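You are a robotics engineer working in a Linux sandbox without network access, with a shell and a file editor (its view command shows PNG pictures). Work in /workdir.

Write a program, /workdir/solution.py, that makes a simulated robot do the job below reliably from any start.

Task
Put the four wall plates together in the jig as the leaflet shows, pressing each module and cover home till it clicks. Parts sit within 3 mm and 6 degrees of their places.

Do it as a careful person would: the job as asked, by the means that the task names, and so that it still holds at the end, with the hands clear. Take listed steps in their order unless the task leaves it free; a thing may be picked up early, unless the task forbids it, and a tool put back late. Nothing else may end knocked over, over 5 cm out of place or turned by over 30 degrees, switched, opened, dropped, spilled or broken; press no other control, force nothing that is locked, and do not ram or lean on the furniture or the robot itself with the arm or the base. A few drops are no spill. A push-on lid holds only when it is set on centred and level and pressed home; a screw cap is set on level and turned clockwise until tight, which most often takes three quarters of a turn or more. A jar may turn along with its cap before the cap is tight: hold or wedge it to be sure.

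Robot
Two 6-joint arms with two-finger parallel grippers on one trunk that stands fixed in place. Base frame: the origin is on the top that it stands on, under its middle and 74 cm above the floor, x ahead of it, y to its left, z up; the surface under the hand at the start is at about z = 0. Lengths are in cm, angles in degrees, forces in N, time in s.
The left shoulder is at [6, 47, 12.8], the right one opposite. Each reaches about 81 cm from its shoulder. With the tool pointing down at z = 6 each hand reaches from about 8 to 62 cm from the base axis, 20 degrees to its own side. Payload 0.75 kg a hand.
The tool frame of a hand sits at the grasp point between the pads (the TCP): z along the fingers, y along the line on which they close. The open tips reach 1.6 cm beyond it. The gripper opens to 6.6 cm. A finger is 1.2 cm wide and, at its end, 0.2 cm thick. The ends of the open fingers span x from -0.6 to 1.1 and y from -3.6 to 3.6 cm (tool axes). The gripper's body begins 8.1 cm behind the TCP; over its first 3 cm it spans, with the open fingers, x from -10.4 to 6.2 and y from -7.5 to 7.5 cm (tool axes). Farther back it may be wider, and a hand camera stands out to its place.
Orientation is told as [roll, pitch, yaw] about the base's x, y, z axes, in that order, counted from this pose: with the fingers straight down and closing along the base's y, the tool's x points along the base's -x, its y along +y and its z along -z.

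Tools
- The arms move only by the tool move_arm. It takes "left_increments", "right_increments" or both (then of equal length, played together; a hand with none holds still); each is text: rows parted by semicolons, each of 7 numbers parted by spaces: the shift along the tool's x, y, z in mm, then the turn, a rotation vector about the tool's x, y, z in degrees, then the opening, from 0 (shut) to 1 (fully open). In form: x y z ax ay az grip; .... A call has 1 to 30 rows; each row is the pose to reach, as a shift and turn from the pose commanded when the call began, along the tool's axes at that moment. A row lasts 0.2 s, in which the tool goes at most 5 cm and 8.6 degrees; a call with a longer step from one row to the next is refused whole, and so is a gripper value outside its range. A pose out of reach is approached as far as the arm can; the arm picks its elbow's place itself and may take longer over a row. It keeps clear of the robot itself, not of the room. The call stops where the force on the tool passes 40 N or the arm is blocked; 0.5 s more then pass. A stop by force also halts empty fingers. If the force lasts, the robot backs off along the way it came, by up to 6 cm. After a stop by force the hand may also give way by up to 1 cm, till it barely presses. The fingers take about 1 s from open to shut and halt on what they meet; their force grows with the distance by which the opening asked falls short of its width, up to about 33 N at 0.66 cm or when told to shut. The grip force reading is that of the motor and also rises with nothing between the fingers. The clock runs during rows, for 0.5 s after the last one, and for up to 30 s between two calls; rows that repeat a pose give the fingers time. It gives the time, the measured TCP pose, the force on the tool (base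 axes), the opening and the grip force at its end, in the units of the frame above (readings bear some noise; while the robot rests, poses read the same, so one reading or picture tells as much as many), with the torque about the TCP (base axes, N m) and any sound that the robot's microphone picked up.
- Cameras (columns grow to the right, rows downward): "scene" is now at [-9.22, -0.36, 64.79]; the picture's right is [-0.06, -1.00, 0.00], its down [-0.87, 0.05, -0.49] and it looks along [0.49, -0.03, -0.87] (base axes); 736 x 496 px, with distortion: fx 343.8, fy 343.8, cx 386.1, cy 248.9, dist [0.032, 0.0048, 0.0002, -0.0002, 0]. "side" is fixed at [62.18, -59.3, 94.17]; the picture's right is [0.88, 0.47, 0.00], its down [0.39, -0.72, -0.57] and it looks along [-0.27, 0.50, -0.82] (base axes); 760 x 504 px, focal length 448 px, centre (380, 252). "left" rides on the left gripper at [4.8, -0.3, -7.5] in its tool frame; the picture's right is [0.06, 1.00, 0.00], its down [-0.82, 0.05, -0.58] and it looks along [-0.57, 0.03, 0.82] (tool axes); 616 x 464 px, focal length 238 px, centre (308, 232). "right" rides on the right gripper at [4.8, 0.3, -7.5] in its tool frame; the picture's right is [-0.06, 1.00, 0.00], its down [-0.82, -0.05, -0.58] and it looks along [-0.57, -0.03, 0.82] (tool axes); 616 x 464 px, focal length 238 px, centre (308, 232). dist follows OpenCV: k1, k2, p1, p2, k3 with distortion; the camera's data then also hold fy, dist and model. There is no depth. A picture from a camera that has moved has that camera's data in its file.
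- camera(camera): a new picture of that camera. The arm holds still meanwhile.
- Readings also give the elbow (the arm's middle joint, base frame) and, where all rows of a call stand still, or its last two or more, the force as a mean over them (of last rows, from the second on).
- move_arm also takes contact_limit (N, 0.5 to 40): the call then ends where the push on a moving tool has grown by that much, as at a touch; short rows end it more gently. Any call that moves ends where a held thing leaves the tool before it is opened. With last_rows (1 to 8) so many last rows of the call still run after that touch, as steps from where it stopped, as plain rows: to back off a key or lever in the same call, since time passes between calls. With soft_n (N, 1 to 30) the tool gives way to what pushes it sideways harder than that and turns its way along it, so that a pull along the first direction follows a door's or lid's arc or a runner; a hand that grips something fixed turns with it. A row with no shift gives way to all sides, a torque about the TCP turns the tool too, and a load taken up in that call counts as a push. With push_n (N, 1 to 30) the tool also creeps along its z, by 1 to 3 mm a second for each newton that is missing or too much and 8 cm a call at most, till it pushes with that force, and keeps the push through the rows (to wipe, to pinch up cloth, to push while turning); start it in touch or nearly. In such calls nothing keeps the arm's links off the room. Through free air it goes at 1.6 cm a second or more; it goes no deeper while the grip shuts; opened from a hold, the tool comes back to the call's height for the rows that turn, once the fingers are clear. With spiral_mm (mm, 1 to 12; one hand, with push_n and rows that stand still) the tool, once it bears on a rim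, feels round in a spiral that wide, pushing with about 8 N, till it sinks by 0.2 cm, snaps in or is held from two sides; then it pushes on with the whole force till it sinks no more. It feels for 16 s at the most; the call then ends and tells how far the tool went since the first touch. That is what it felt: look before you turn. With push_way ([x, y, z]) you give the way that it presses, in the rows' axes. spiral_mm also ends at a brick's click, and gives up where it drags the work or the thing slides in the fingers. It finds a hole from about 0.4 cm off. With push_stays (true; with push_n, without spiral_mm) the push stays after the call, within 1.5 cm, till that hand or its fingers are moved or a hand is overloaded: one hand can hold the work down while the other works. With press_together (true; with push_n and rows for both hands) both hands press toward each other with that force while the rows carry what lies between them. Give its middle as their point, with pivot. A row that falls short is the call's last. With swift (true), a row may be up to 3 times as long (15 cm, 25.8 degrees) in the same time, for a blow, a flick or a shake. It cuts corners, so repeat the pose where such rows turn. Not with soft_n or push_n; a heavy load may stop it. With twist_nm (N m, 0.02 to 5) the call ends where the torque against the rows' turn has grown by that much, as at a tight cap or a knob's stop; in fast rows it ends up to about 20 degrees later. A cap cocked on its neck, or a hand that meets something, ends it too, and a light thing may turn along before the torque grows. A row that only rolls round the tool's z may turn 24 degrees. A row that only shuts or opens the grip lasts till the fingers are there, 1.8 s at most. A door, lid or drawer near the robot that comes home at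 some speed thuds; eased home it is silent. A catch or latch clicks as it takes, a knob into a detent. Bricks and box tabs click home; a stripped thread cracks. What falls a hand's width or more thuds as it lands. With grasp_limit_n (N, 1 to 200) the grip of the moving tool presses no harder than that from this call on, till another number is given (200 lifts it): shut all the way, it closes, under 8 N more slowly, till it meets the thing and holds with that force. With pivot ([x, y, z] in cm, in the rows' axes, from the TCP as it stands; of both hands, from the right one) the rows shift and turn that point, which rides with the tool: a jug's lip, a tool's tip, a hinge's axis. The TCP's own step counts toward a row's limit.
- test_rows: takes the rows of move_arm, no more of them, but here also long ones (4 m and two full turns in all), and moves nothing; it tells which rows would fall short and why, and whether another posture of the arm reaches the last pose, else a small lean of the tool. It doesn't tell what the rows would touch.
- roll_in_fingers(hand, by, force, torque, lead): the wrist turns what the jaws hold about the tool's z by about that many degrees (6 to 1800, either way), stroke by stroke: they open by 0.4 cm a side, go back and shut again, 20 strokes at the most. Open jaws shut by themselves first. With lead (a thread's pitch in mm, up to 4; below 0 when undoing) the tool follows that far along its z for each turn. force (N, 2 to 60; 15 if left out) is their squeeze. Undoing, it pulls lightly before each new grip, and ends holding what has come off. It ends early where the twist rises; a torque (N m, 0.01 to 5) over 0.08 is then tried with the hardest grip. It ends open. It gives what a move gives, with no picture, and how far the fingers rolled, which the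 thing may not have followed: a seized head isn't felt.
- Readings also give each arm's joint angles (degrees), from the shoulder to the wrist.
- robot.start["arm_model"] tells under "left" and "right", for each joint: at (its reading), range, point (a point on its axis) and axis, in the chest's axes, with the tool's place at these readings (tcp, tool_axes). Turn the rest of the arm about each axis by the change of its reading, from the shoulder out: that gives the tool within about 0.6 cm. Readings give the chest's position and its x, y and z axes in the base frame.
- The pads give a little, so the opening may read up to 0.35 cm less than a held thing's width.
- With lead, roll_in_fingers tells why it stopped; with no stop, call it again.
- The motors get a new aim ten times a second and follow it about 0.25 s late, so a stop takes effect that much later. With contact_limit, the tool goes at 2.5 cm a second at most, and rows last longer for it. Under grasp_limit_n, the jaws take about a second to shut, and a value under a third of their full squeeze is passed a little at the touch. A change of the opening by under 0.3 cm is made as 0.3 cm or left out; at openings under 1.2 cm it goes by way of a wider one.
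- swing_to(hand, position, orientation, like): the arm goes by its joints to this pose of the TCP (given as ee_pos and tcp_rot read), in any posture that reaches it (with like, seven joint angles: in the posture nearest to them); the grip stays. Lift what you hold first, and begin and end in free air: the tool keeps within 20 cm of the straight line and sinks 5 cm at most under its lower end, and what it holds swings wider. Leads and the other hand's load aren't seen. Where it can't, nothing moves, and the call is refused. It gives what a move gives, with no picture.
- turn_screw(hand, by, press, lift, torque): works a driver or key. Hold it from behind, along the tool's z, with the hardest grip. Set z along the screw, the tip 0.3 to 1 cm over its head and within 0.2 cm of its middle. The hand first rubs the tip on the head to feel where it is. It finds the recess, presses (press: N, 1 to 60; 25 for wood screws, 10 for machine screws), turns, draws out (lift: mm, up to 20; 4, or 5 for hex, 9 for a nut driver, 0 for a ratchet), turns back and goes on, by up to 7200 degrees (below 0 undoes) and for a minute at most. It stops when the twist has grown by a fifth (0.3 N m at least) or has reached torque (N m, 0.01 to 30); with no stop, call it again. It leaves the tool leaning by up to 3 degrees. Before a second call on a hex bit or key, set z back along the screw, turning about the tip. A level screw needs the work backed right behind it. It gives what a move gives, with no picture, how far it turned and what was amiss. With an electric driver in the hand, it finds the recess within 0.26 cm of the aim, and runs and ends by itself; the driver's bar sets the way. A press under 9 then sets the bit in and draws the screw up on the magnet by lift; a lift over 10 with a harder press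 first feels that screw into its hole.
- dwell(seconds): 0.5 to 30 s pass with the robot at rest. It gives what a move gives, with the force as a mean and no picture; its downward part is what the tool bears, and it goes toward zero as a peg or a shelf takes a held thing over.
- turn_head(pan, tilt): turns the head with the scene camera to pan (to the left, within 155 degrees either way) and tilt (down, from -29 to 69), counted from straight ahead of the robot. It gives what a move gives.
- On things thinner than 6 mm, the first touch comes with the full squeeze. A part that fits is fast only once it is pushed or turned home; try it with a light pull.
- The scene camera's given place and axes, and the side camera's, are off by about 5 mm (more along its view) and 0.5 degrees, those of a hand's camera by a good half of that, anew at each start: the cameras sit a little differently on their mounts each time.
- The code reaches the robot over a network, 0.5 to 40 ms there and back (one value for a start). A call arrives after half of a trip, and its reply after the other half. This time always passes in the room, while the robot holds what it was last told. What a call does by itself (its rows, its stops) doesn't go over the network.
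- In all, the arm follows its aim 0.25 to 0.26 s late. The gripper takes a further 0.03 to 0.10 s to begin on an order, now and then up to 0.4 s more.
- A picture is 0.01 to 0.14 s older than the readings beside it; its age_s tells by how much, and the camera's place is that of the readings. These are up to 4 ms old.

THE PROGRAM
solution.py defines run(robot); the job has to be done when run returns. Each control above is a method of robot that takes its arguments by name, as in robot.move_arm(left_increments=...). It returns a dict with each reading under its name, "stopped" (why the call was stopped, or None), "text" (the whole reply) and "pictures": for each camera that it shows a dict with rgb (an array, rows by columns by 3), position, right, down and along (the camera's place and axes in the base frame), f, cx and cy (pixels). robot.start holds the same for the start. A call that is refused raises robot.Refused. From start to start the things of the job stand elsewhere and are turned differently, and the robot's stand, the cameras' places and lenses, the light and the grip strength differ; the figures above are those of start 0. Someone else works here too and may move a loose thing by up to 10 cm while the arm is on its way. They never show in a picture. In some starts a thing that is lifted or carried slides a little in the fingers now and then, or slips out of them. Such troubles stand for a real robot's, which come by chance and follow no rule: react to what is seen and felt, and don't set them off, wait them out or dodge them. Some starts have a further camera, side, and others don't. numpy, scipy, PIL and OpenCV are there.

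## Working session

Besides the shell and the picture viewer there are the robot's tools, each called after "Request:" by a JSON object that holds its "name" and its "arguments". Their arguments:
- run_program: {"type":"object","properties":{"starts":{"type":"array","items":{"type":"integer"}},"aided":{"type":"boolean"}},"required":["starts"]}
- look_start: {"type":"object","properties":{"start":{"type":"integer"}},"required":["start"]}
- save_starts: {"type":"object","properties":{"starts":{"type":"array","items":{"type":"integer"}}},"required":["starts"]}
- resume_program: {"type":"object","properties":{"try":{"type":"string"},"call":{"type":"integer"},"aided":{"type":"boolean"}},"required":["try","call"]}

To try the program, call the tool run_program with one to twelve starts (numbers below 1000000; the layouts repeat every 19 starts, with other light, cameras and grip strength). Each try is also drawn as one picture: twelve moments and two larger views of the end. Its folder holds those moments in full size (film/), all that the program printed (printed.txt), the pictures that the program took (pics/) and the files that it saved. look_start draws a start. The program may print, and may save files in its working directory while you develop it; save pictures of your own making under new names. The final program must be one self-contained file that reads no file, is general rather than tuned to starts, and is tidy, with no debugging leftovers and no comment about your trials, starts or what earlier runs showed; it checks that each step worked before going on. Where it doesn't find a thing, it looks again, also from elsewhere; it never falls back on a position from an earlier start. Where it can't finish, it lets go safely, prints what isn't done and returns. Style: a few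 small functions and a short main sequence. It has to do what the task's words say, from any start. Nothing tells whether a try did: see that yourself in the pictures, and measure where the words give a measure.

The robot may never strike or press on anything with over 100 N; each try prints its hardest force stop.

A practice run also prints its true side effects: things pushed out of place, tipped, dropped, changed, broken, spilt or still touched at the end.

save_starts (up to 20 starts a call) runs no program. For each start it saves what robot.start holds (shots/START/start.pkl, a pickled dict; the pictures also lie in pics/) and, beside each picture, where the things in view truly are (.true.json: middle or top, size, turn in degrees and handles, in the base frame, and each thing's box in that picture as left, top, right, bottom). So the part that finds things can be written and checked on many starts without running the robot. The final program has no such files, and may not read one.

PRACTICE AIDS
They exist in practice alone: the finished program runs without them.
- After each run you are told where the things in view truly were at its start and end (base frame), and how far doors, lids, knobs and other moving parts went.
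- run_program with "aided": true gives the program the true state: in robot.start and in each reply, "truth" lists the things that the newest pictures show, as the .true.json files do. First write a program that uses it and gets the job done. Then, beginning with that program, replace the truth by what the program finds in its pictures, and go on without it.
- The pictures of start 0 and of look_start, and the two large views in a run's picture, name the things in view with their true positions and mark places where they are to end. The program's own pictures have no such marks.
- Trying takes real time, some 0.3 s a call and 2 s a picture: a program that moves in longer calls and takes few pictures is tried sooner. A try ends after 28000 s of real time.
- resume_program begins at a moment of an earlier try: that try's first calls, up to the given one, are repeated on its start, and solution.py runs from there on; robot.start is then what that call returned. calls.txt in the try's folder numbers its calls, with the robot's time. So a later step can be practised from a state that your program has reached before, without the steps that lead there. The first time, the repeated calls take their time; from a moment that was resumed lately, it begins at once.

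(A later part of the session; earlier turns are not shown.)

```bash
cd /workdir && cat src/e_find.py src/f_plan.py
```

```text
# ---------------------------------------------------------------- finding the parts

# The ways in which each kind can rest, the usual ones first.
RESTS = {'module': [pose(), pose(ry=85), pose(ry=180), pose(rx=84)],
         'frame': [pose(), pose(ry=180), pose(rx=75)], 'cover': [pose(), pose(ry=180), pose(rx=90)]}
USUAL = {'module': 2, 'frame': 1, 'cover': 1}
LEANS = [pose()] + [pose(rz=way) @ pose(rx=angle) @ pose(rz=-way) for angle in (12, 25) for way in range(0, 360, 45)]
WANTED = [name for plate in PLATES for name in (plate[0], *plate[1], plate[2])]


class Part:
    def __init__(self, name, T, grade=0.):
        self.name, self.shape, self.T, self.grade = name, SHAPES[name], T, grade
        self.surveyed = False

    @property
    def middle(self):
        return apply(self.T, self.shape.middle)

    @property
    def bottom(self):
        return apply(self.T, self.shape.corners)[:, 2].min()

    @property
    def top(self):
        return apply(self.T, self.shape.corners)[:, 2].max()


def resting(shape, rest, x, y, z, yaw):
    """The pose with the shape's middle over (x, y) and its lowest corner at z."""
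    turn = pose(rz=yaw) @ rest
    middle = apply(turn, shape.middle)
    return pose(x - middle[0], y - middle[1], z - apply(turn, shape.corners)[:, 2].min()) @ turn


def all_poses(view, shape, pixel, levels, rests, step=15):
    """The shape's resting poses that put its middle at this pixel."""
    poses = []
    for level, rest in product(levels, rests):
        height = apply(resting(shape, rest, 0, 0, level, 0), shape.middle)[2]
        x, y, _ = view.ground(pixel, height)
        poses += [resting(shape, rest, x, y, level, yaw) for yaw in range(0, 180 if abs(rest[2, 2]) > .9 else 360, step)]
    return poses


def levels_under(view, pixel, jig, kind):
    """Heights on which a thing seen at this pixel may rest."""
    x, y, _ = apply(inv(jig), view.ground(pixel, 3))
    if abs(x) < 7 and abs(y) < 17:
        return [JIG_TOP, JIG_TOP + .8, JIG_TOP + 1.8]
    return [0, 1.2] if kind != 'module' and -8 < x < 26 and -50 < y < -19 else [0]


def peaks(view, paints, size, count, region):
    """Pixels round which these paints and sharp edges gather most, over a patch of this size."""
    rows = [2 * PAINTS.index(p) for p in paints]
    radius = size * view.f / norm(view.T[:3, 3] - view.ground(view.centre, 0))
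    paint, edges = (cv2.GaussianBlur(np.maximum(m.max(0), 0).reshape(region.shape) * region, (0, 0), radius / 2)
                    for m in (view.paint_maps[rows], view.ridge_maps(3)))
    amount, found = paint * np.minimum(1, edges * radius / 3), []
    while len(found) < count and amount.max() > .05:
        found.append(np.array(np.unravel_index(amount.argmax(), amount.shape)[::-1], float))
        cv2.circle(amount, tuple(found[-1].astype(int)), int(1.1 * radius), 0, -1)
    return found


def fit_at(view, name, pixel, jig, rests, cover):
    """The best pose of a part round this pixel of a picture of the whole table."""
    shape = SHAPES[name]
    poses = all_poses(view, shape, pixel, levels_under(view, pixel, jig, shape.kind), rests, 15 if shape.kind == 'module' else 10)
    guesses = search(view, shape, poses, grid(1.8, .25) if shape.kind == 'module' else grid(4.5, .3), 3, 1, cover)
    tilt = 5 if shape.kind == 'cover' else .5
    return Part(name, *best_fit(view, shape, guesses, (.3, .3, .02, tilt, tilt, 6), (2, 2, 2), cover))


def settle(part, view, terrain):
    """Slides a part that was seen from afar along its line of sight until it rests on what is under it."""
    ray = view.T[:3, 3] - part.middle
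    for rise in np.arange(-1.5, 3, .1):
        T = pose(*ray * rise / ray[2]) @ part.T
        heights = terrain.above(apply(T, part.shape.skin)[:, None], 0)
        if apply(T, part.shape.skin)[:, 2].min() > -.05 and np.mean(heights < -.15) < .02:
            part.T = T
            return


def overlap(a, b):
    return np.mean(depth_in(apply(inv(b.T) @ a.T, a.shape.skin), b.shape.bounds[None]) > 0)


def open_table(cell, view):
    """The pixels that show the table between the robot's feet and the leaflets."""
    rows, columns = view.free.shape
    spots = view.ground(np.stack(np.meshgrid(np.arange(columns), np.arange(rows)), -1), 1.5)[..., :2]
    region = (spots[..., 0] > 2) & (spots[..., 0] < cell.jig[0, 3] + 22.5)
    for foot in (shoulder('left')[:2], shoulder('right')[:2], (-2, 0)):
        region &= norm(spots - foot) > 9
    for *outward, offset in cell.table:
        region &= spots @ outward + offset < 0
    return region


def find_parts(cell, view, names, thorough=False):
    """Looks over the whole picture for these parts, besides those that are known already."""
    region = open_table(cell, view)
    cover, names, found = cell.fixtures(), list(names), []
    others = cell.loose + [part for part in cell.seated.values() if part.shape.kind != 'frame']
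    for part in cell.known:
        view.explain(part.shape, part.T)

    def accept(candidates):
        for part in sorted(candidates, key=lambda p: cell.distrust(p) - p.grade):
            part.grade = best_fit(view, part.shape, [part.T], [.01] * 6, (2,), cover)[1] - cell.distrust(part)
            if part.name in names and part.grade > (1.3 if view.near else .75) and all(overlap(part, p) < .25 for p in others + found):
                names.remove(part.name)
                found.append(part)
                view.explain(part.shape, part.T)
                if part.shape.kind == 'cover' or part.bottom > 2:
                    settle(part, view, Terrain(cell.jig, cell.seated.values()))

    def candidates(name, paints, size, count):
        kind = SHAPES[name].kind
        return [fit_at(view, name, pixel, cell.jig, RESTS[kind][:None if thorough else USUAL[kind]], cover)
                for pixel in peaks(view, paints, size, count, region)]

    for name in [n for n in names if SHAPES[n].kind != 'module']:
        accept(candidates(name, [name], 5, 5 if name in ('grey', 'white') else 1 + thorough))
    for name, paints in (('bell', ['red']), ('dimmer', ['yellow']), ('switch', ['white']), ('socket', ['black', 'body'])):
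        if name in names:
            accept(candidates(name, paints, 2, names.count(name) + 4))
    return found


def mask_robot(view, tools):
    """Marks the pixels of the robot's feet, trunk and arms."""
    block = lambda *a: np.array(list(product(*np.array(box(*a)).T)))
    bodies = [block(21, 21, 0, 6, 3.5, 47 * side) for side in (1, -1)] + [block(19, 13, 0, 6, -3)]
    for T in tools:
        bodies += [apply(T, block(5, 8, -8, 2)), apply(T, block(18, 15, -22, -8, -2))]
    view.free[view.silhouette(bodies, 1)] = 0


def mask_floor(view):
    """Marks the pixels beyond the table's wood. Returns the pixels of its outline."""
    wood = (norm(view.colours[..., 1:] - [.02, .04]) < .08) & (view.colours[..., 0] > -.8)
    _, labels, sizes, _ = cv2.connectedComponentsWithStats(cv2.erode(wood.astype(np.uint8), np.ones((5, 5))))
    table = cv2.convexHull(cv2.findNonZero((labels == 1 + sizes[1:, 4].argmax()).astype(np.uint8)))
    view.free &= cv2.dilate(cv2.fillConvexPoly(np.zeros_like(view.free), table, 1), np.ones((3, 3)))
    return table[:, 0]


def find_jig(view):
    bench = SHAPES['bench']
    guesses = search(view, bench, [pose(30, rz=yaw) for yaw in range(-12, 13, 2)], grid(15, .25), 3, 1)
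    return best_fit(view, bench, guesses, (1, 1, .001, .01, .01, 3), (3, 2, 2))


def goal_of(jig, name, pocket, row=0):
    """Where a part belongs; pockets count from the left."""
    shift = {'frame': (0, 0, 0), 'module': slot_of(row), 'cover': (0, 0, 1.3)}[SHAPES[name].kind]
    return jig @ pose(0, (1.5 - pocket) * POCKET_PITCH, JIG_TOP - FLANGE) @ pose(*shift)


def steps():
    """Name, pocket and row of each part in the leaflet's order: frames, modules row by row, covers."""
    return [(plate[0], i, 0) for i, plate in enumerate(PLATES)] + \
        [(plate[1][row], i, row) for row in range(3) for i, plate in enumerate(PLATES)] + \
        [(plate[2], i, 0) for i, plate in enumerate(PLATES)]


# ---------------------------------------------------------------- planning a pick and a place

def finger_points(width):
    rises = np.array([0, .4, .8, 1.2, 1.7, 2.3, 3, 3.8, 5, 6.5])
    points = [[x, width / 2 + y, 1.6 - r] for r in rises for x, y in (
        (-.12 - .38 * r, .2 + .42 * r), (.35 - .1 * r, .2 + .47 * r), (.81 + .2 * r, .2 + .47 * r), (.35, .1 + .1 * r))]
    return np.r_[points, np.array(points) * [1, -1, 1]]


HAND_POINTS = np.array([*product((3.5, 6.4), (-2, 0, 2), (-7.2, -9, -11)), *product((-11, -8, -5), (-2.2, 0, 2.2), (-8.6, -12.5)),
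                        *product((-3, 0, 3), (-7.5, -5.5, -3.5, 3.5, 5.5, 7.5), (-8.1, -12)), *product((-4, 4), (-3.5, 3.5), (-16, -21))])


def spread(poses, points):
    """The points in each of many poses."""
    return points @ poses[..., :3, :3].swapaxes(-1, -2) + poses[..., None, :3, 3]


class Terrain:
    """The heights of the bench, the leaflets and some parts, on a grid."""
    CELL, CORNER, SIZE = .2, np.array([-10, -80]), np.array([400, 800])

    def __init__(self, jig, parts):
        x, y = ((np.arange(n) + .5) * self.CELL + c - j for n, c, j in zip(self.SIZE, self.CORNER, jig[:2, 3]))
        self.heights = (np.clip(.3 + 1.7 * (x - 23.7), 0, 24)[:, None] * (abs(y) < 44)).astype(np.float32)
        for shape, T in [(SHAPES['bench'], jig)] + [(p.shape, p.T) for p in parts]:
            cloud = apply(T, shape.cloud)
            np.maximum.at(self.heights, self.cells(cloud), cloud[:, 2])
        self.grown = {0: self.heights}

    def cells(self, points):
        at = np.clip(((points[..., :2] - self.CORNER) / self.CELL).astype(int), 0, self.SIZE - 1)
        return at[..., 0], at[..., 1]

    def above(self, points, margin):
        """How far the lowest of each set of points is above all that lies within the margin."""
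        reach = round(margin / self.CELL)
        if reach not in self.grown:
            self.grown[reach] = cv2.dilate(self.heights, cv2.getStructuringElement(cv2.MORPH_ELLIPSE, (2 * reach + 1,) * 2))
        return (points[..., 2] - self.grown[reach][self.cells(points)]).min(-1)

    def tightness(self, tools, width):
        """A cost for how near the hand comes to things; infinite where it would touch them."""
        tips = spread(tools, finger_points(width))
        clear = [self.above(tips, margin) > 0 for margin in (.8, .4, .2, 0)]
        body = self.above(spread(tools, HAND_POINTS), 1)
        return np.select(clear, (0, .5, 1.5, 3), np.inf) + np.where(body > .5, .6 * np.maximum(0, 2 - body), np.inf)


class Hold:
    """A way to grip a kind of part: the frame's y is the line between the fingers, its origin the grip's middle."""

    def __init__(self, T, width, depths, cost, final=False):
        self.T, self.width, self.depths, self.cost, self.final = T, width, depths, cost, final


def holds_of(shape):
    if shape.kind == 'module':
        face, height = (MODULE_BODY + MODULE_TOP) / 2, shape.bounds[1, 2]
        return [Hold(pose(z=face), 4.18, (.3, -.35), 0, True), Hold(pose(z=height / 2, rx=90), height, (.4, -.35), 2),
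                Hold(pose(z=face, rz=90), 2.18, (.4,), 2)]
    z, width, depths, end, wall = (1.6, 5.2, (.3,), 4.9, 1.59) if shape.kind == 'frame' else (.6, 6, (.35, -.1), 5.5, 2)
    return [Hold(pose(x, 0, z), width, depths, .5 * abs(x), x == 0) for x in (0, -1.5, 1.5, -3, 3, -4.2, 4.2)] + \
        [Hold(pose(way * (end - wall / 2), 0, z, rz=90), wall, depths[:1], 4) for way in (1, -1)]


class Pick:
    def __init__(self, arm, hold, tool, opening, cost, T):
        self.arm, self.hold, self.tool, self.opening, self.cost = arm, hold, tool, opening, cost
        self.grasp = inv(T) @ tool
        self.final = hold.final and self.grasp[2, 2] < -.995


def picks_of(part, arms, fixed, terrain):
    """All the ways in which either hand can take the part."""
    picks = []
    for hold in holds_of(part.shape):
        middle = part.T @ hold.T
        if abs(middle[2, 1]) > .35:
            continue
        down = np.array([0, 0, -1]) + middle[2, 1] * middle[:3, 1]
        down /= norm(down)
        own = -part.T[:3, 2]
        down = own if hold.final and own @ down > .94 else down
        ways = list(product((1, -1), hold.depths, range(-50, 51, 10)))
        tools = np.array([frame(middle[:3, 3] + depth * down, np.c_[np.cross(way * middle[:3, 1], down), way * middle[:3, 1], down])
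                          @ pose(ry=pitch) @ pose(*-TIP) for way, depth, pitch in ways])
        base = np.array([hold.cost + 1.5 * (depth < 0) + abs(pitch) / 60 + 3 * (abs(pitch) > 40) for _, depth, pitch in ways])
        openings = np.minimum(6.6, hold.width + np.array([1.2, .6]))
        room = np.array([np.minimum(terrain.tightness(tools, w), 8 + fixed.tightness(tools, w)) + i for i, w in enumerate(openings)])
        for arm in arms:
            costs = base + room.min(0) + strain(arm, tools)
            picks += [Pick(arm, hold, tools[i], openings[room[:, i].argmin()], costs[i], part.T) for i in np.flatnonzero(costs < np.inf)]
    return picks


def seat_tool(goal, grasp):
    """The tool's pose that puts the part at its goal, either way round, with the camera on the robot's side."""
    return min((goal @ turn @ grasp for turn in (np.eye(4), HALF_TURN)), key=lambda T: T[0, 0])


def final_grasp(shape):
    hold = holds_of(shape)[0]
    return hold.T @ DOWN @ pose(z=hold.depths[0]) @ pose(*-TIP)


HANDLING = 7        # the cost of setting a part down and taking it again


class Planner:
    """Chooses how to take a part and, unless it can go straight into the jig, where to set it down on the way."""

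    def __init__(self, cell, part):
        self.jig, self.arms, self.shape, self.goal = cell.jig, list(cell.arms.values()), part.shape, cell.goal_for(part.name)
        self.fixed, self.terrain = Terrain(cell.jig, cell.seated.values()), cell.terrain(but=part)
        seat = seat_tool(self.goal, final_grasp(part.shape))
        self.seaters = [arm for arm in self.arms if strain(arm, seat, .5) < np.inf] or self.arms
        self.sites = {}
        leans = ((8, 1), (15, 3)) if part.shape.kind == 'module' else ((30, 10), (50, 14))
        self.leans = [(0, 0)] + [(sign * angle, cost) for angle, cost in leans for sign in (1, -1)]

    def spots(self):
        """Rows of x, y, z and yaw on the table, and on the jig between its pockets."""
        jig = self.jig
        table = product(np.arange(13, jig[0, 3] + 21, 2.5), np.arange(-40, 41, 2.5) + jig[1, 3], [0], range(0, 360, 15))
        offsets = (-4, 0, 4) if self.shape.kind == 'module' else (0,)
        on_jig = [(*apply(jig, np.array([x, k * POCKET_PITCH, JIG_TOP])), yaw + 90 * (self.shape.kind == 'module'))
                  for x, k, yaw in product(offsets, (-1, 0, 1), (0, 180))]
        return np.array([*table, *on_jig])

    def free_sites(self, rest):
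        """Frames on the table in which the part could rest so, and what each costs."""
        if rest not in self.sites:
            x, y, z, yaw = self.spots().T
            sites = np.tile(np.eye(4), (len(x), 1, 1))
            sites[:, :3, :3], sites[:, :3, 3] = Rotation.from_euler('z', yaw[:, None], degrees=True).as_matrix(), np.c_[x, y, z]
            home = resting(self.shape, RESTS[self.shape.kind][rest], 0, 0, 0, 0)
            skin = spread(sites @ home, self.shape.skin[::4])
            clear = [self.terrain.above(skin, margin) > -.1 for margin in (2.4, 1.2, .4)]
            cost = np.select(clear, (0, .7, 2), np.inf) + norm(sites[:, :2, 3] - self.goal[:2, 3]) / 40 + .5 * (z > 0)
            self.sites[rest] = sites[cost < np.inf], cost[cost < np.inf], home
        return self.sites[rest]

    @cached_property
    def ready_sites(self):
        """Sites from which the part, face up, can be taken straight into the jig."""
        sites, cost, home = self.free_sites(0)
        tools = [sites @ home @ turn @ final_grasp(self.shape) for turn in (np.eye(4), HALF_TURN)]
        reach = np.min([strain(arm, T, 1) for arm in self.seaters for T in tools], 0)
        sites, cost, tool = sites[reach < np.inf], (cost + reach)[reach < np.inf], tools[0][reach < np.inf]
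        cost = cost + self.terrain.tightness(tool, min(6.6, holds_of(self.shape)[0].width + 1.2))
        return sites[cost < np.inf], cost[cost < np.inf], home

    def places(self, pick, sites, costs, home, leans, count):
        """The cheapest few of cost, tool pose and outcome for setting the held part down at one of the sites."""
        found, axis = [], home[:3, :3] @ pick.grasp[:3, 1]
        if abs(axis[2]) > .2 or not len(sites):
            return found
        for lean, extra in leans:
            held = resting(self.shape, pose(0, 0, 0, *lean * axis) @ home, 0, 0, 0, 0)
            tools = sites @ held @ pick.grasp
            if tools[0, 2, 2] > -.05:
                continue
            cost = pick.cost + costs + extra + strain(pick.arm, tools, 1)
            best = np.argsort(cost)[:min(600, np.sum(cost < np.inf))]
            cost = cost[best] + self.terrain.tightness(tools[best], min(6.6, pick.hold.width + 1.2))
            found += [(cost[i], tools[best[i]], sites[best[i]] @ home) for i in np.argsort(cost)[:count] if cost[i] < np.inf]
        return sorted(found, key=lambda f: f[0])[:count]

    def ready_places(self, pick, count=1):
        """Places that leave the part ready; it may be let go leaning, so that it falls upright."""
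        return self.places(pick, *self.ready_sites, self.leans, count)

    def place_for(self, arm, wanted):
        """Tool pose and outcome for a part that is held so: as wanted if that still works, else the best there is."""
        pick = Pick(arm, Hold(None, arm.width, (), 0), arm.grasp, arm.width, 0, np.eye(4))
        options = []
        if wanted is not None:
            rest = int(abs(wanted[2, 2]) < .7)
            home = self.free_sites(rest)[2]
            options = self.places(pick, (wanted @ inv(home))[None], 0, home, self.leans, 1)
        options = options or self.ready_places(pick)
        for rest in range(len(RESTS[self.shape.kind])):
            options = options or self.places(pick, *self.free_sites(rest), self.leans, 1)
        if not options:
            raise Setback('there is no place to set the part down')
        return options[0][1:]

    def short_plans(self, part, most, bias=lambda pick: 0):
        """Plans of cost, pick, tool pose and outcome that seat the part, or make it ready, in one go."""
        picks = picks_of(part, self.arms, self.fixed, self.terrain)
        for pick in picks:
            pick.cost += bias(pick)
        picks = sorted((p for p in picks if p.cost < np.inf), key=lambda p: p.cost)
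        plans = [(p.cost + strain(p.arm, seat_tool(self.goal, p.grasp)), p, None, None) for p in picks if p.final and p.arm in self.seaters]
        for pick in picks[:most]:
            if not plans or min(p[0] for p in plans) > pick.cost + HANDLING:
                plans += [(cost + HANDLING, pick, *rest) for cost, *rest in self.ready_places(pick)]
        return sorted((p for p in plans if p[0] < np.inf), key=lambda p: p[0]), picks

    def plans(self, part, bias):
        """All plans, the best first; where the short ones are poor, also those that set the part down twice."""
        plans, picks = self.short_plans(part, 40, bias)
        if plans and plans[0][0] < 2.2 * HANDLING:
            return plans
        steps = []
        for pick, rest in product(picks[:1] + picks[2:30:5], range(USUAL[self.shape.kind])):
            leans = ((0, 0),) if rest else ((0, 0), (8, 1), (-8, 1))
            options = self.places(pick, *self.free_sites(rest), leans, 200)
            turns = {}
            for option in options:
                turns.setdefault(round(heading(option[2][:3, 1]) / 60), option)
            steps += [(cost, pick, tool, outcome) for cost, tool, outcome in turns.values()]
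        for cost, pick, tool, outcome in sorted(steps, key=lambda s: s[0])[:16]:
            then = self.short_plans(Part(part.name, outcome), 16)[0]
            if then:
                plans.append((cost + HANDLING + then[0][0], pick, tool, outcome))
        return sorted(plans, key=lambda p: p[0])
```

```bash
cd /workdir && cat src/g_cell.py src/z_dev.py
```

```text
# ---------------------------------------------------------------- the robot and what it knows of the table

# Where the left hand looks at the jig from to learn its own errors: x, y, z, pitch, yaw.
OUTLOOKS = [(27, 8, 17, 0, 0), (27, 8, 14, 25, 0), (29, 10, 9, 0, 0), (29, -2, 10, 0, 0), (29, 5, 13, 0, 60),
            (28, 20, 12, -40, -65), (30, 14, 14, 0, -70), (35, 6, 14, 0, -160)]
# Where it looks from for a part that the head's camera does not show: x, y, yaw.
SEARCH_OUTLOOKS = [(22, 12, 0), (28, 38, 0), (42, 14, -160)]


def camera_pose(picture):
    u, _, v = np.linalg.svd(np.array([picture['right'], picture['down'], picture['along']]).T)
    return frame(picture['position'], u @ v)


class Cell:
    def __init__(self, robot):
        self.robot, self.reading, self.heard = robot, dict(robot.start), ''
        self.arms = {hand: Arm(self, hand) for hand in SIDE}
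        self.jig, self.table, self.colours, self.loose, self.seated = None, None, None, [], {}
        self.ghosts, self.tried = [], []        # sightings and picks that came to nothing

    @property
    def known(self):
        return [*self.seated.values(), *self.loose]

    @property
    def missing(self):
        return Counter(WANTED) - Counter(part.name for part in self.known)

    def goal_for(self, name):
        """Where the next part of this name belongs."""
        return goal_of(self.jig, *next(slot for slot in steps() if slot[0] == name and slot not in self.seated))

    def fixtures(self):
        return [(SHAPES['jig'], self.jig)] + [(part.shape, part.T) for part in self.seated.values()]

    def forget(self, part):
        self.loose.remove(part)
        self.ghosts.append(part)

    def distrust(self, part):
        return .25 * sum(ghost.name == part.name and norm(ghost.middle - part.middle) < 2.5 for ghost in self.ghosts)

    def call(self, name, **arguments):
        try:
            reply = getattr(self.robot, name)(**arguments)
        except self.robot.Refused as refusal:
            raise Setback(str(refusal))
        self.reading.update(reply)
        self.heard += reply.get('heard') or ''
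        return reply

    def picture(self, camera):
        return self.call('camera', camera=camera)['pictures'][camera]

    def terrain(self, but=None):
        return Terrain(self.jig, [part for part in self.known if part is not but])

    def park(self, but=None):
        for arm in self.arms.values():
            if arm is not but and norm(arm.miss(arm.home)) > 3:
                arm.travel(arm.home)

    def overview(self):
        """A picture of the whole table; once the jig is known, it tells the camera's true pose."""
        picture = self.picture('scene')
        view = View(picture, camera_pose(picture))
        mask_robot(view, [arm.tool for arm in self.arms.values()])
        rim = mask_floor(view)
        if self.jig is not None:
            bench, cover = SHAPES['bench'], [(p.shape, p.T) for p in self.known]
            rough = best_fit(view, bench, search(view, bench, [self.jig], grid(2.5, .15), 1, 1), (1, 1, .001, .01, .01, 1), (3, 2, 2))[0]
            view.T = self.jig @ inv(rough) @ view.T
            view.T = self.jig @ inv(refine(view, bench, self.jig, (.5, .5, .6, .5, .5, .5), (2, 2, 2), cover, pivot=view.T[:3, 3])[0]) @ view.T
        self.table = ConvexHull(view.ground(rim, 0)[:, :2]).equations
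        return view

    def prepare(self):
        """Finds the jig, and from it the errors of both arms and their cameras."""
        for arm in self.arms.values():
            arm.swing(arm.home)
        for pan, tilt in ((0, 58), (0, 50), (12, 62), (-12, 62)):
            self.call('turn_head', pan=pan, tilt=tilt)
            jig, met = find_jig(self.overview())
            if met > .4:
                break
        else:
            raise Setback('the jig was not found')
        self.jig = jig
        self.calibrate([sight for arm in self.arms.values() for sight in self.sight_jig(arm)])

    def sight_jig(self, arm):
        """Looks at the jig from all round. Returns the arm, its joints and the camera's pose to the jig for each look."""
        sights, mounts, shape, side = [], [], SHAPES['jig'], SIDE[arm.hand]
        for x, y, z, pitch, yaw in OUTLOOKS:
            arm.swing(pose(x, side * y, z, rz=side * yaw) @ pose(ry=pitch) @ DOWN)
            view = arm.look()
            mounts.append(find_mount(view.picture, arm.hand, arm.width))
            turns = [view.T @ pose(0, 0, 0, *turn) @ inv(view.T) @ self.jig for turn in product((-5, 0, 5), (-5, 0, 5), range(-8, 9, 2))]
            guesses = search(view, shape, turns, grid(1.4, .12, view.T[:3, :2].T), 6, 5)
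            T, met = best_fit(view, shape, guesses, (2, 2, 2, 8, 8, 8), (10, 8, 6, 4, 3, 2, 2))
            sights += [(arm, arm.joints, inv(T) @ view.T)] * int(met > .75)
        best = [unpose(inv(arm.mount) @ mount) for mount, _ in sorted(mounts, key=lambda m: -m[1])[:5]]
        arm.mount = arm.mount @ pose(*np.median(best, 0))
        arm.swing(arm.home)
        if len(sights) < 4:
            raise Setback(f'the {arm.hand} camera did not find the jig')
        return sights

    def calibrate(self, sights):
        seen = self.jig

        def misfit(x):
            self.jig = pose(*x[:2], rz=x[2])
            for arm, offsets in zip(self.arms.values(), x[3:].reshape(2, 6)):
                arm.offsets = Arm.USUAL_OFFSETS + offsets * Arm.OFFSET_SPREAD
            gaps = [gap(forward(arm.hand, q + arm.bias(q)), self.jig @ camera @ inv(arm.mount)) for arm, q, camera in sights]
            return np.r_[np.ravel(gaps / np.repeat([.05, .15], 3)), x[3:], gap(seen, self.jig)[[0, 1, 5]] / [.5, .5, .3]]

        misfit(least_squares(misfit, np.r_[unpose(seen)[[0, 1, 5]], np.zeros(12)], loss='soft_l1').x)

    def survey(self):
        """Checks that the loose parts still lie where they did, and looks for those that don't."""
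        self.park()
        view = self.overview()
        before, self.colours = view.colours if self.colours is None else self.colours, view.colours
        changed = cv2.GaussianBlur(norm((view.colours - before) * [1, 2, 2]), (0, 0), 1) > .17
        view.paint_maps += .3 * changed.ravel()

        def is_there(part):
            still = changed[view.silhouette(apply(part.T, part.shape.corners).reshape(-1, 8, 3))].mean() < .15
            return (still and part.surveyed) or \
                best_fit(view, part.shape, [part.T], (.15, .15, .02, 1, 1, 2), (2, 2), self.fixtures())[1] > 1

        self.loose = [part for part in self.loose if is_there(part)]
        self.loose += find_parts(self, view, self.missing.elements())
        for part in self.loose:
            part.surveyed = True
        return view

    def hand_views(self):
        """Pictures of the table from each hand's camera in turn."""
        for arm, (x, y, yaw) in product(self.arms.values(), SEARCH_OUTLOOKS):
            self.park(but=arm)
            arm.grip = 1.
            arm.travel(pose(x, SIDE[arm.hand] * y, 18, rz=SIDE[arm.hand] * yaw) @ DOWN)
            yield arm.look()

    def locate(self, name):
        """The loose parts of this name. Where one is missing it looks again, also from elsewhere."""
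        views = chain([self.survey()], self.hand_views())
        while self.missing[name] and (view := next(views, None)):
            self.loose += find_parts(self, view, [name] * self.missing[name], thorough=True)
        if self.missing[name]:
            self.ghosts = []
        return [part for part in self.loose if part.name == name]


# ================================================================ DEV ONLY
import pickle, time, traceback, base64, zlib
np.set_printoptions(precision=2, suppress=True, linewidth=200)
LOG, NOTES, CHECK = [], [], {}
STATE = None
LIMIT = 99
class Rec:
    def __init__(s, robot): s.robot, s.start, s.Refused = robot, robot.start, robot.Refused
    def __getattr__(s, name):
        def call(**kw):
            try: r = getattr(s.robot, name)(**kw)
            except s.robot.Refused as e:
                LOG.append((name, kw, {'refused': str(e)})); note('REFUSED', name, str(e)[:200]); raise
            LOG.append((name, kw, slim(r)))
            if r.get('stopped'): note('STOPPED', name, r['stopped'])
            if name == 'camera': r['pictures'][kw['camera']]['n'] = len(LOG)
            for line in r['text'].split('\n'):
                if any(w in line.lower() for w in ('sound', 'click', 'thud', 'heard', 'short')) and name != 'test_rows': note('TEXT', line[:200])
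            return r
        return call
def slim(r):
    r = dict(r)
    if r.get('pictures'): r['pictures'] = {c: {k: v for k, v in P.items() if k != 'rgb'} for c, P in r['pictures'].items()}
    return r
def note(*a, **data):
    NOTES.append((len(LOG), ' '.join(str(x) for x in a), data))
def traced(name, describe=None, owner=None):
    space = globals() if owner is None else None
    f = globals()[name] if owner is None else getattr(owner, name)
    def g(*a, **k):
        t = time.process_time()
        try: r = f(*a, **k)
        except Setback as e: note('SETBACK in', name, e); raise
        except Exception as e: note('ERROR in', name, traceback.format_exc()); raise
        if describe: describe(r, *a, **k)
        return r
    if owner is None: globals()[name] = g
    else: setattr(owner, name, g)
def state_of(cell):
    return dict(jig=cell.jig, loose=[(p.name, p.T) for p in cell.loose], seated={k: p.T for k, p in cell.seated.items()},
                arms={h: (a.offsets, a.mount, a.command, a.grip) for h, a in cell.arms.items()},
                reading={k: v for k, v in cell.reading.items() if k not in ('pictures', 'truth')})
def restore(cell, S):
    cell.jig = S['jig']; cell.loose = [Part(n, T) for n, T in S['loose']]; cell.seated = {k: Part(k[0], T) for k, T in S['seated'].items()}
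    for h, v in S['arms'].items(): a = cell.arms[h]; a.offsets, a.mount, a.command, a.grip = v
def _fit(r, view, shape, *a, **k):
    if 'n' in view.picture and (view.picture['f'] < 260 or 0):
        NOTES.append((len(LOG), 'fit', dict(n=view.picture['n'], cam=view.T, name=next((n for n, s in SHAPES.items() if s is shape), None) or SLOT[0], T=r[0], grade=r[1])))
traced('best_fit', _fit)
traced('choose_plan', lambda r, cell, part, *a: note('plan', part.name, part.middle, r[0].arm.hand, 'cost %.1f' % r[0].cost, 'w', r[0].hold.width, 'open %.1f' % r[0].opening, 'tilt %.0f' % np.degrees(np.arccos(min(1, -r[0].tool[2, 2]))), 'final' if r[1] is None else unpose(r[1]), r[2:]))
traced('look_at_held', lambda r, arm, *a: note('held', arm.held.name, 'top %.2f' % arm.held.top, 'grade %.2f' % arm.held.grade, 'w', arm.width, 'grasp', unpose(inv(final_grasp(arm.held.shape)) @ (arm.grasp if arm.grasp[0, 0] < 0 else HALF_TURN @ arm.grasp))))
traced('find_seat', lambda r, cell, view, slot, *a: note('seat', slot, gap(goal_of(cell.jig, *slot), r)))
traced('slide', lambda r, arm, T, *a, **k: note('  slide', arm.hand, 'to', apply(T, TIP), 'miss', arm.miss(T), 'F', arm.cell.reading[arm.hand + '_wrist_force'], target=T, tool=arm.tool), Arm)
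traced('follow', lambda r, arm, P, push=0: push and note('  push', push, 'miss', arm.miss(P[-1]), 'F', arm.cell.reading[arm.hand + '_wrist_force']), Arm)
traced('travel', lambda r, arm, T, *a, **k: note('  travel', arm.hand, 'to', apply(T, TIP), 'miss', arm.miss(T)), Arm)
traced('swing', lambda r, arm, T, *a, **k: note('  swing', arm.hand, 'to', apply(T, TIP), 'miss', arm.miss(T)), Arm)
traced('set_width', lambda r, arm, w, **k: note('  width', '%.1f' % w, '->', arm.width), Arm)
traced('survey', lambda r, cell, *a, **k: note('survey', len(cell.loose), 'loose', len(cell.seated), 'seated', 't', cell.reading['t'], state=state_of(cell)), Cell)
traced('calibrate', lambda r, cell, s: note('calibrated', len(s), unpose(cell.jig), *[a.offsets for a in cell.arms.values()]), Cell)
for _n in ('take', 'set_down', 'insert', 'press', 'look_closely', 'approach', 'free_hand'): traced(_n, lambda r, *a, _n=_n, **k: note('done', _n, r if isinstance(r, bool) else ''))
SAID, SLOT = [], []
traced('hunt', lambda r, cell, view, part, leans: note('hunt', len(leans), unpose(r[0]), 'grade %.2f' % r[1]))
def print(*a): note('PRINT', *a); SAID.append(' '.join(map(str, a)))
_fill = fill
class Enough(Exception): pass
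def fill(cell, slot):
    CHECK[len(LOG)] = state_of(cell); note('=====', slot); SLOT[:] = [(slot[1], 3 if SHAPES[slot[0]].kind == 'cover' else slot[2])]
    if len(cell.seated) >= LIMIT: raise Enough()
    try: return _fill(cell, slot)
    finally: dump(cell)
def dump(cell):
    pickle.dump((slim(cell.robot.start), LOG), open('log.pkl', 'wb')); pickle.dump((NOTES, CHECK), open('notes.pkl', 'wb'))
    open('notes.txt', 'w').write(''.join(f'{n} {t}\n' for n, t, d in NOTES if t != 'fit'))
_run, _init = run, Cell.__init__
CELLS = []
def _new(cell, robot):
    _init(cell, robot); CELLS.append(cell)
    if STATE:
        S = pickle.loads(zlib.decompress(base64.b64decode(STATE))); cell.reading.update(S['reading']); restore(cell, S); cell.prepare = lambda: None
Cell.__init__ = _new
def run(robot):
    t = time.time(); rec = Rec(robot)
    if STATE: rec.start = {**pickle.loads(zlib.decompress(base64.b64decode(STATE)))['reading'], **robot.start}
    try: _run(rec)
    except Enough: pass
    except Exception: note('EXCEPTION', traceback.format_exc()); SAID.append(traceback.format_exc()[-150:])
    finally:
        dump(CELLS[0]); __import__('builtins').print(len(SAID), 'prints;', '; '.join(SAID)[-260:], '| seated', len(CELLS[0].seated), 'calls', len(LOG), 'sim %.0f' % CELLS[0].reading['t'], 'real %.0f' % (time.time() - t), 'cpu %.0f' % time.process_time())
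```

```bash
cd /workdir && cat src/h_skills.py
```

```text
# ---------------------------------------------------------------- handling a part

# Heights over its seat: where a part begins to go in, and the most that it stands proud before it is pressed.
ENTRY = {'frame': FLANGE, 'module': MODULE_BODY, 'cover': 1.1}
PROUD = {'frame': .45, 'module': 1.3, 'cover': .5}


def turned(T, pivot, **turn):
    return pivot @ pose(**turn) @ inv(pivot) @ T


def refit(view, part, reach, yaws, cover):
    """The part's pose and grade in a hand's picture, searched for round where it was."""
    middle, ray = pose(*part.middle), view.T[:3, 3] - part.middle
    flat = part.shape.kind != 'cover' and part.bottom < .3
    poses = [pose(*ray * rise / ray[2]) @ turned(part.T, middle, rz=yaw) for yaw in yaws for rise in ((0,) if flat else (-.5, 0, .5))]
    guesses = search(view, part.shape, poses, grid(reach, .12), 3 if flat else 5, 3, cover)
    return best_fit(view, part.shape, guesses, (.3, .3, .1, 1.5, 1.5, 5) if flat else (.3, .3, .3, 4, 4, 5), (5, 4, 3, 2, 2), cover)


def hunt(cell, view, part, leans):
    """The part's pose and grade in a hand's picture, whichever way it lies near where it was."""
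    shape, cover, terrain = part.shape, cell.fixtures(), cell.terrain(but=part)
    levels = np.arange(0, min(-terrain.above(part.middle[None] * [1, 1, 0], 4), 4.2) + .3, 1.2)
    rests = [lean @ rest for rest in RESTS[shape.kind] for lean in leans]
    poses = all_poses(view, shape, view.pixels(part.middle), levels, rests, 15 if shape.kind == 'module' else 10)

    def doubt(T):
        sunk = sum(np.mean(depth_in(apply(inv(F) @ T, shape.skin), fixture.boxes) > .25) for fixture, F in cover)
        return 5 * sunk + .5 * max(0, terrain.above(apply(T, shape.skin), .2) - .5)

    guesses = search(view, shape, poses, grid(2, .2), 16, 5, cover, doubt)
    T, _ = best_fit(view, shape, guesses, (.4, .4, .5, 7, 7, 7), (7, 5, 4, 3, 2, 2), cover, doubt=doubt)
    T, grade = best_fit(view, shape, [T], (.3, .3, .3, 4, 4, 4), cover=cover)
    return T, grade - doubt(T)


def look_closely(cell, arm, part):
    """Finds the part and its neighbours with the hand's camera."""
    view, cover = arm.look(), cell.fixtures()
    for seated in cell.seated.values():
        if seated.shape.kind == part.shape.kind:
            view.explain(seated.shape, seated.T)
    T, grade = refit(view, part, 1.5, range(-20, 21, 5), cover)
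    for leans in (LEANS[:1], LEANS):
        if grade < 1.4 or cell.tried:
            found = hunt(cell, view, part, leans)
            T, grade = found if found[1] > grade + .15 else (T, grade)
    if grade < 1:
        cell.forget(part)
        raise Setback(f'the {part.name} is not where it was')
    part.T = T
    for other in cell.loose:
        if other is not part and norm(other.middle - part.middle) < 13 and view.shows(apply(other.T, other.shape.edge)).mean() > .5:
            T, grade = refit(view, other, .9, range(-10, 11, 5), cover + [(part.shape, part.T)])
            other.T = T if grade > 1.2 else other.T


def hover_of(pick, part):
    """The pose from which the hand looks at the part before it takes it."""
    return raised(pick.tool, part.top + 2.5 - apply(pick.tool, TIP)[2])


def is_like(a, b, angle=25):
    if a.arm is not b.arm or norm(a.tool[:3, 3] - b.tool[:3, 3]) > angle / 10:
        return False
    return norm(gap(a.tool, b.tool)[3:]) < angle


def choose_plan(cell, part, chosen=None, loyalty=0):
    """The best plan that the robot's own body allows; the pick chosen before has a lead of so much."""
    planner, barred = Planner(cell, part), []

    def bias(pick):
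        lead = loyalty * (is_like(pick, chosen) + (pick.arm is chosen.arm)) if chosen else 0
        return np.inf if any(is_like(pick, b, 8) for b in barred) else 4 * sum(is_like(pick, t) for t in cell.tried) - lead

    while len(barred) < 16 and (plans := planner.plans(part, bias)):
        _, pick, _, outcome = plans[0]
        if not pick.arm.meets_itself(pick.arm.route(hover_of(pick, part), cell.terrain()) + [pick.tool]):
            return pick, outcome
        barred.append(pick)
    cell.forget(part)
    raise Setback(f'no hand can take the {part.name}')


def approach(cell, part):
    """Brings a hand over the part and looks. Returns the pick, and where to set the part down, if anywhere."""
    pick, outcome = choose_plan(cell, part)
    for loyalty in (1, 3, 10, None):
        cell.park(but=pick.arm)
        pick.arm.grip = 1.
        pick.arm.travel(hover_of(pick, part))
        if loyalty is None:
            break
        look_closely(cell, pick.arm, part)
        chosen, (pick, outcome) = pick, choose_plan(cell, part, pick, loyalty)
        if is_like(pick, chosen):
            break
    return pick, outcome


def take(cell, arm, part, pick):
    """Grips the part and lifts it."""
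    cell.tried.append(pick)
    arm.grip = pick.opening / 6.6
    arm.servo(raised(hover_of(pick, part), -1.7), .15)
    arm.slide(pick.tool, .8)
    if norm(arm.miss(pick.tool)) < .8:
        arm.servo(pick.tool, .2, 2)
    if norm(arm.miss(pick.tool)) > .6:
        raise Setback(f'the fingers did not get round the {part.name}')
    arm.grasp = inv(part.T) @ pick.tool @ pose(*(inv(pick.tool) @ arm.tool)[:3, 3] * [1, 0, 1])
    arm.set_width(0)
    if abs(arm.width + .1 - pick.hold.width) > .45:
        cell.forget(part)
        raise Setback(f'the fingers missed the {part.name}')
    arm.held = part
    cell.loose.remove(part)
    if arm.slide(raised(arm.tool, 3.5), 1):
        raise Setback(f'the {part.name} did not come up')
    look_at_held(arm)
    cell.tried = []


def look_at_held(arm, cover=()):
    """Finds how the part sits in the fingers. Returns the picture."""
    part, tool = arm.held, arm.tool
    if arm.width < 1:
        arm.held = None
        raise Setback(f'the {part.name} slipped out')
    view, tips, expected, axes = arm.look(), tool @ pose(*TIP), tool @ inv(arm.grasp), tool[:3, :3]

    def doubt(T):
        slip = unpose(inv(tips) @ T @ inv(expected) @ tips)
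        return .15 * norm(slip[:3]) + .012 * abs(slip[4])

    poses, shifts = [turned(expected, tips, ry=pitch) for pitch in range(-24, 25, 4)], grid(1.2, .08, axes[:, ::2].T)
    guesses = [expected] + search(view, part.shape, [expected], shifts, 1, 3, cover) + search(view, part.shape, poses, shifts, 5, 3, cover)
    part.T, part.grade = best_fit(view, part.shape, guesses, (.15, .05, .15, 1, 2, 1), (4, 3, 2, 2), cover, axes, doubt)
    if part.grade < .45:
        raise Setback(f'the {part.name} is not seen in the fingers')
    arm.grasp = inv(part.T) @ tool
    return view


def let_go(arm):
    part = arm.held
    part.T, part.surveyed, arm.held = arm.tool @ inv(arm.grasp), False, None
    arm.set_width(arm.width + 1.3)
    return part


def set_down(cell, arm, outcome=None):
    """Sets the held part down, at best so that it ends as planned."""
    part, planner = arm.held, Planner(cell, arm.held)
    tool, outcome = planner.place_for(arm, outcome)
    arm.travel(raised(tool, 2.5))
    before = arm.grasp
    look_at_held(arm)
    if norm(gap(before, arm.grasp) / [.2, .2, .2, 4, 4, 4]) > 1:
        tool, outcome = planner.place_for(arm, outcome)
        arm.travel(raised(tool, 2.5))
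    arm.slide(tool, .6)
    arm.servo(tool, .15, 1)
    if arm.miss(tool)[2] < -.9:
        raise Setback(f'something is in the way of the {part.name}')
    let_go(arm).T = outcome
    cell.loose.append(part)
    arm.slide(raised(arm.tool, 3.5))


def find_seat(cell, view, slot, part):
    """Where the slot's part belongs, as the hand's camera sees it past the part."""
    name, pocket, row = slot
    kind, cover = part.shape.kind, [(part.shape, part.T)]
    if kind == 'frame':
        shape, T = SHAPES['jig'], cell.jig
        cover += [(p.shape, p.T) for p in cell.seated.values()]
    else:
        shape, T = plate_shape(pocket, 3 if kind == 'cover' else row), goal_of(cell.jig, PLATES[pocket][0], pocket)
    guesses = [T] + search(view, shape, [pose(z=z) @ T for z in (-.12, 0, .12)], grid(.6, .06), 3, 3, cover)
    found, grade = best_fit(view, shape, guesses, (.3, .3, .04, .3, .3, 1), cover=cover, doubt=lambda F: .2 * norm(gap(T, F)[:3]))
    if grade < .5:
        raise Setback(f'the place for the {name} is not seen')
    return found @ inv(T) @ goal_of(cell.jig, *slot)


def insert(cell, arm, slot):
    """Lowers the held part into its place. Returns that place as it was seen."""
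    part, kind = arm.held, arm.held.shape.kind
    arm.travel(raised(seat_tool(goal_of(cell.jig, *slot), arm.grasp), ENTRY[kind] + 2))
    for attempt in range(7):
        goal = find_seat(cell, look_at_held(arm), slot, part)
        tool = seat_tool(goal, arm.grasp)
        arm.servo(raised(tool, ENTRY[kind] + .35), .09 if attempt else .2, 3)
        if attempt:
            arm.slide(raised(tool, .05), .4)
            look_at_held(arm, cell.fixtures())
            if part.top - Part(part.name, goal).top < PROUD[kind]:
                return goal
            arm.slide(raised(tool, ENTRY[kind] + 1))
    raise Setback(f'the {part.name} did not go in')


def press(cell, arm, part, goal):
    """Presses the part with the fingertips, ever harder until it clicks."""
    width, top = (2.6, MODULE_TOP + .35 * (part.name == 'switch')) if part.shape.kind == 'module' else (5, 1.2)
    tool = seat_tool(goal, pose(z=top) @ DOWN @ pose(*-TIP))
    arm.slide(raised(tool, 2))
    arm.set_width(width)
    arm.servo(raised(tool, 1), .12)
    for force in (8, 22, 29, 35):
        if arm.follow([raised(tool, .3), tool][force > 8:], force) or 'snap' in cell.heard:
            return


def handle(cell, part, slot):
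    """Takes the part once: into its place if it can, else to where it is easier to take."""
    pick, outcome = approach(cell, part)
    arm = pick.arm
    take(cell, arm, part, pick)
    if outcome is not None:
        return set_down(cell, arm, outcome)
    cell.heard = ''
    seen = insert(cell, arm, slot)
    cell.loose.append(let_go(arm))
    if part.shape.kind != 'frame':
        press(cell, arm, part, seen)
    arm.slide(raised(seat_tool(seen, final_grasp(part.shape)), 4))
    if part.shape.kind == 'frame' or 'snap' in cell.heard:
        cell.loose.remove(part)
        part.T, cell.seated[slot] = goal_of(cell.jig, *slot), part


def free_hand(cell, arm):
    """Sets down what the hand holds, if need be right where it is, and takes the hand up."""
    if arm.held and arm.width > 1:
        try:
            arm.slide(raised(arm.tool, 3))
            return set_down(cell, arm)
        except TROUBLES:
            if arm.held:
                height = cell.terrain().above(apply(arm.tool @ inv(arm.grasp), arm.held.shape.skin), .2)
                arm.slide(raised(arm.tool, -max(height - .2, 0)), .6)
    arm.held = None
    if norm(arm.miss(arm.home)) > 3:
        arm.set_width(max(arm.width + 1, arm.grip * 6.6))
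        arm.slide(raised(arm.tool, 4))


def fill(cell, slot):
    """Gets one part home, beginning afresh with a look at the table after each setback."""
    name, goal, part = slot[0], goal_of(cell.jig, *slot), None
    for attempt in range(14):
        try:
            if part is None:
                for arm in cell.arms.values() if attempt else ():
                    free_hand(cell, arm)
                parts = cell.locate(name)
                if not parts:
                    raise Setback(f'no {name} is in sight')
                part = min(parts, key=lambda p: norm(p.middle - goal[:3, 3]) + 100 * cell.distrust(p) - 20 * (p.bottom > 1.5))
            handle(cell, part, slot)
            if slot in cell.seated:
                return
        except TROUBLES as trouble:
            print(f'Trying again: {trouble}.')
            part = None
    raise Setback(f'the {name} could not be fitted')


def withdraw(cell):
    """Leaves both hands empty and clear of the work."""
    for _ in range(3):
        try:
            for arm in cell.arms.values():
                free_hand(cell, arm)
            return cell.park()
        except TROUBLES as trouble:
            print(f'The hands are not clear yet: {trouble}.')


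def run(robot):
    cell = Cell(robot)
    try:
        cell.prepare()
        for slot in steps():
            fill(cell, slot)
    except TROUBLES as trouble:
        print(f'Giving up: {trouble}.')
    if cell.jig is not None:
        withdraw(cell)
    undone = [f'{name} {SHAPES[name].kind} in pocket {pocket + 1}' for name, pocket, row in steps() if (name, pocket, row) not in cell.seated]
    print('Not done: ' + ', '.join(undone) + '.' if undone else 'All four wall plates are together.')
```

View /workdir/start0/pics/000_scene.png

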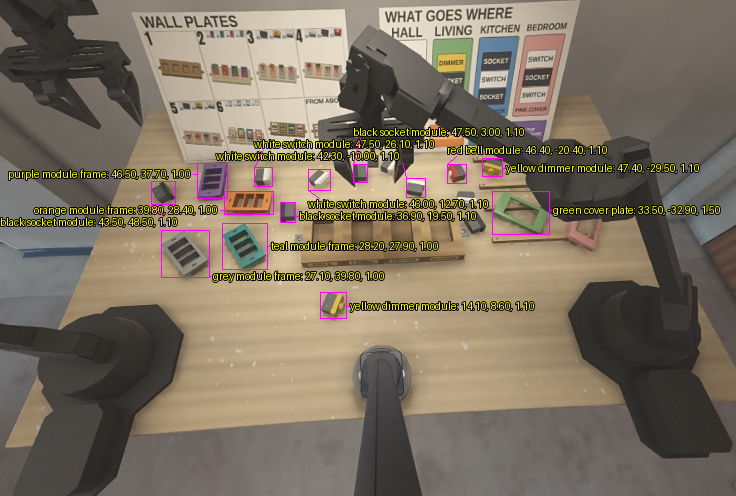

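```bash
cd /workdir && cat /tmp/s10.py /tmp/l1.py /tmp/h3.py; ls runs | head -100; nproc
```

```text
import sys; sys.path.insert(0,'/workdir')
from lib import *
for r in sys.argv[1:]:
    R=(recal(Run(r)) if r<"010" else Run(r)); n=min(k for k in R.files if k>38 and R.hand(k)=='scene'); c=R.cell(n); c.loose=[]; c.park=lambda but=None:None; t=time.time(); c.survey(); t=time.time()-t; errs=[]
    D=[]
    for tr in R.log[n-1][2]['truth']:
        q=[p for p in c.loose if p.name==truename(tr)]
        if not q: errs.append((truename(tr),'missing')); continue
        p=min(q,key=lambda p:norm(p.middle-tr['centre'])); T=truepose(tr); a=min(norm(gap(p.T,T@U)[3:]) for U in(np.eye(4),HALF_TURN)); d=p.middle-tr['centre']; D.append(d)
        if norm(d)>1.2 or a>15 or abs(d[2])>.5: errs.append((p.name,d.round(1),round(a)))
    print(r,len(c.loose),'%.1fs'%t,np.median(D,0),'low',[(p.name,round(float(p.grade),2)) for p in sorted(c.loose,key=lambda p:p.grade)[:3]],errs)
import sys; sys.path.insert(0,'/workdir')
from lib import *
import lib,re
h0=hunt; H=[]
def hunt2(*a):
    t=time.time(); r=h0(*a); H.append('%.2f(%.0fs)'%(r[1],time.time()-t)); return r
lib.hunt=hunt2
r0=refit; G=[]
def refit2(*a):
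    r=r0(*a); G.append(r[1]); return r
lib.refit=refit2
out=[]
for r in sys.argv[2:]:
    R=(recal(Run(r)) if r<"010" else Run(r)); fresh=False
    for i,(n,t,d) in enumerate(R.notes):
        if t.startswith('survey'): fresh=True
        if t.startswith('plan'): name=t.split()[1]
        if fresh and (t.startswith('done look_closely') or 'SETBACK in look_closely' in t):
            fresh=False; c=R.cell(n); arm=c.arms[R.hand(n)]; f=R.fits(n)[0]
            part=min([p for p in c.loose if p.name==name],key=lambda p:norm(p.middle-apply(arm.tool,TIP))); c.loose=[part]; H.clear(); G.clear()
            tr=R.log[n-1][2]['truth']
            try: look_closely(c,arm,part)
            except Setback as e: print(r,n,e,G,H); continue
            T=[x for x in tr if truename(x)==name and norm(np.array(x['centre'])-part.middle)<2.5]
            dz=part.middle[2]-T[0]['centre'][2] if T else np.nan
            out.append((part.shape.kind,G[0],dz))
            if H or abs(dz)>.25: print(r,n,name,'%.2f'%G[0],H,'dz %.2f'%dz,'tilt %.0f'%np.degrees(np.arccos(part.T[2,2])),T[0]['tilt'] if T else None)
for k in('frame','module','cover'):
    A=np.array([o[1:] for o in out if o[0]==k]); print(k,np.percentile(A[:,0],[0,10,50]),np.nanmean(A[:,1]),np.nanstd(A[:,1]))
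# in-hand fits against the truth
import sys,os; sys.path.insert(0,'/workdir')
from lib import *
import lib
from multiprocessing import Pool
cv2.setNumThreads(1)
if os.environ.get('SRC'):
    for f in sorted(glob.glob('/workdir/%s/[a-y]_*.py'%os.environ['SRC'])): exec(compile(open(f).read(),f,'exec'),lib.__dict__)
def one(r):
    R=Run(r); grips=[]; out=[]
    for n,t,d in R.notes:
        if t.startswith('  width 0.0'): grips.append([n])
        if t.startswith('held') or t.startswith('SETBACK in look_at_held'): grips[-1].append(n)
    off=[]
    for n0,*ns in grips:
        for n in ns:
            f=R.fits(n)[0]; m=Part(f['name'],f['T']).middle; off+=[m-t['centre'] for t in R.log[n-1][2]['truth'] if truename(t)==f['name'] and norm(m-t['centre'])<2]
    off=np.median(off,0)
    for n0,*ns in grips:
        if not ns: continue
        name=R.fits(ns[0])[0]['name']
        if SHAPES[name].kind not in sys.argv[1].split(','): continue
        hand=R.hand(ns[0]); k=max(k for k in R.files if k<n0); T0=[f for f in R.fits(k) if f['name']==name][0]['T']; grasp=inv(T0)@R.cell(n0).arms[hand].tool
        for n in ns:
            c=R.cell(n); arm=c.arms[hand]; arm.held=lib.Part(name,T0); arm.grasp=grasp; t=time.time()
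            last=any(k==n and x.startswith('done insert') for k,x,_ in R.notes)
            try: lib.look_at_held(arm,c.fixtures() if last else ())
            except lib.Setback: pass
            grasp=arm.grasp; p=arm.held
            for tr in R.log[n-1][2]['truth']:
                if truename(tr)==name and norm(p.middle-tr['centre'])<2.2:
                    tilt=np.degrees(np.arccos(p.T[2,2])); out.append((r,n,name,p.grade,*(p.middle-tr['centre']-off),tilt-tr['tilt'],time.time()-t)); break
    return out
runs=sys.argv[2:] or "011_2119 011_2123 010_1907 011_2110 011_2109 011_2111 011_2112 011_2113 011_2114 011_2116 011_2117 011_2121".split()
O=sum(Pool(2).map(one,runs,1),[]); A=np.array([o[3:] for o in O]); e=norm(A[:,1:4])
print(len(O),'grade',np.percentile(A[:,0],[0,5,50]),'err',np.percentile(e,[50,90,97,100]),'tilt',np.percentile(abs(A[:,4]),[50,90,97,100]),'time %.2f'%A[:,5].mean())
for i in np.argsort(-e-abs(A[:,4])/12)[:8]: print('  ',O[i][:3],A[i,:5])
002_start0
003_start0
004_start0
004_start15
004_start16
005_start1901
005_start1902
005_start1903
005_start1904
005_start1905
005_start1906
005_start1907
005_start1908
005_start1909
005_start1910
006_start1901
006_start1902
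007_start1901
007_start1902
008_start1901
008_start1903
008_start1904
008_start1905
009_start1901
009_start1902
009_start1904
009_start1906
009_start1907
009_start1908
009_start1909
009_start1910
010_start1901
010_start1906
010_start1907
010_start1909
010_start1911
010_start1912
010_start1913
010_start1914
010_start1915
010_start1916
010_start1917
010_start1918
011_start2109
011_start2110
011_start2111
011_start2112
011_start2113
011_start2114
011_start2116
011_start2117
011_start2119
011_start2121
011_start2123
011_start2125
2
```

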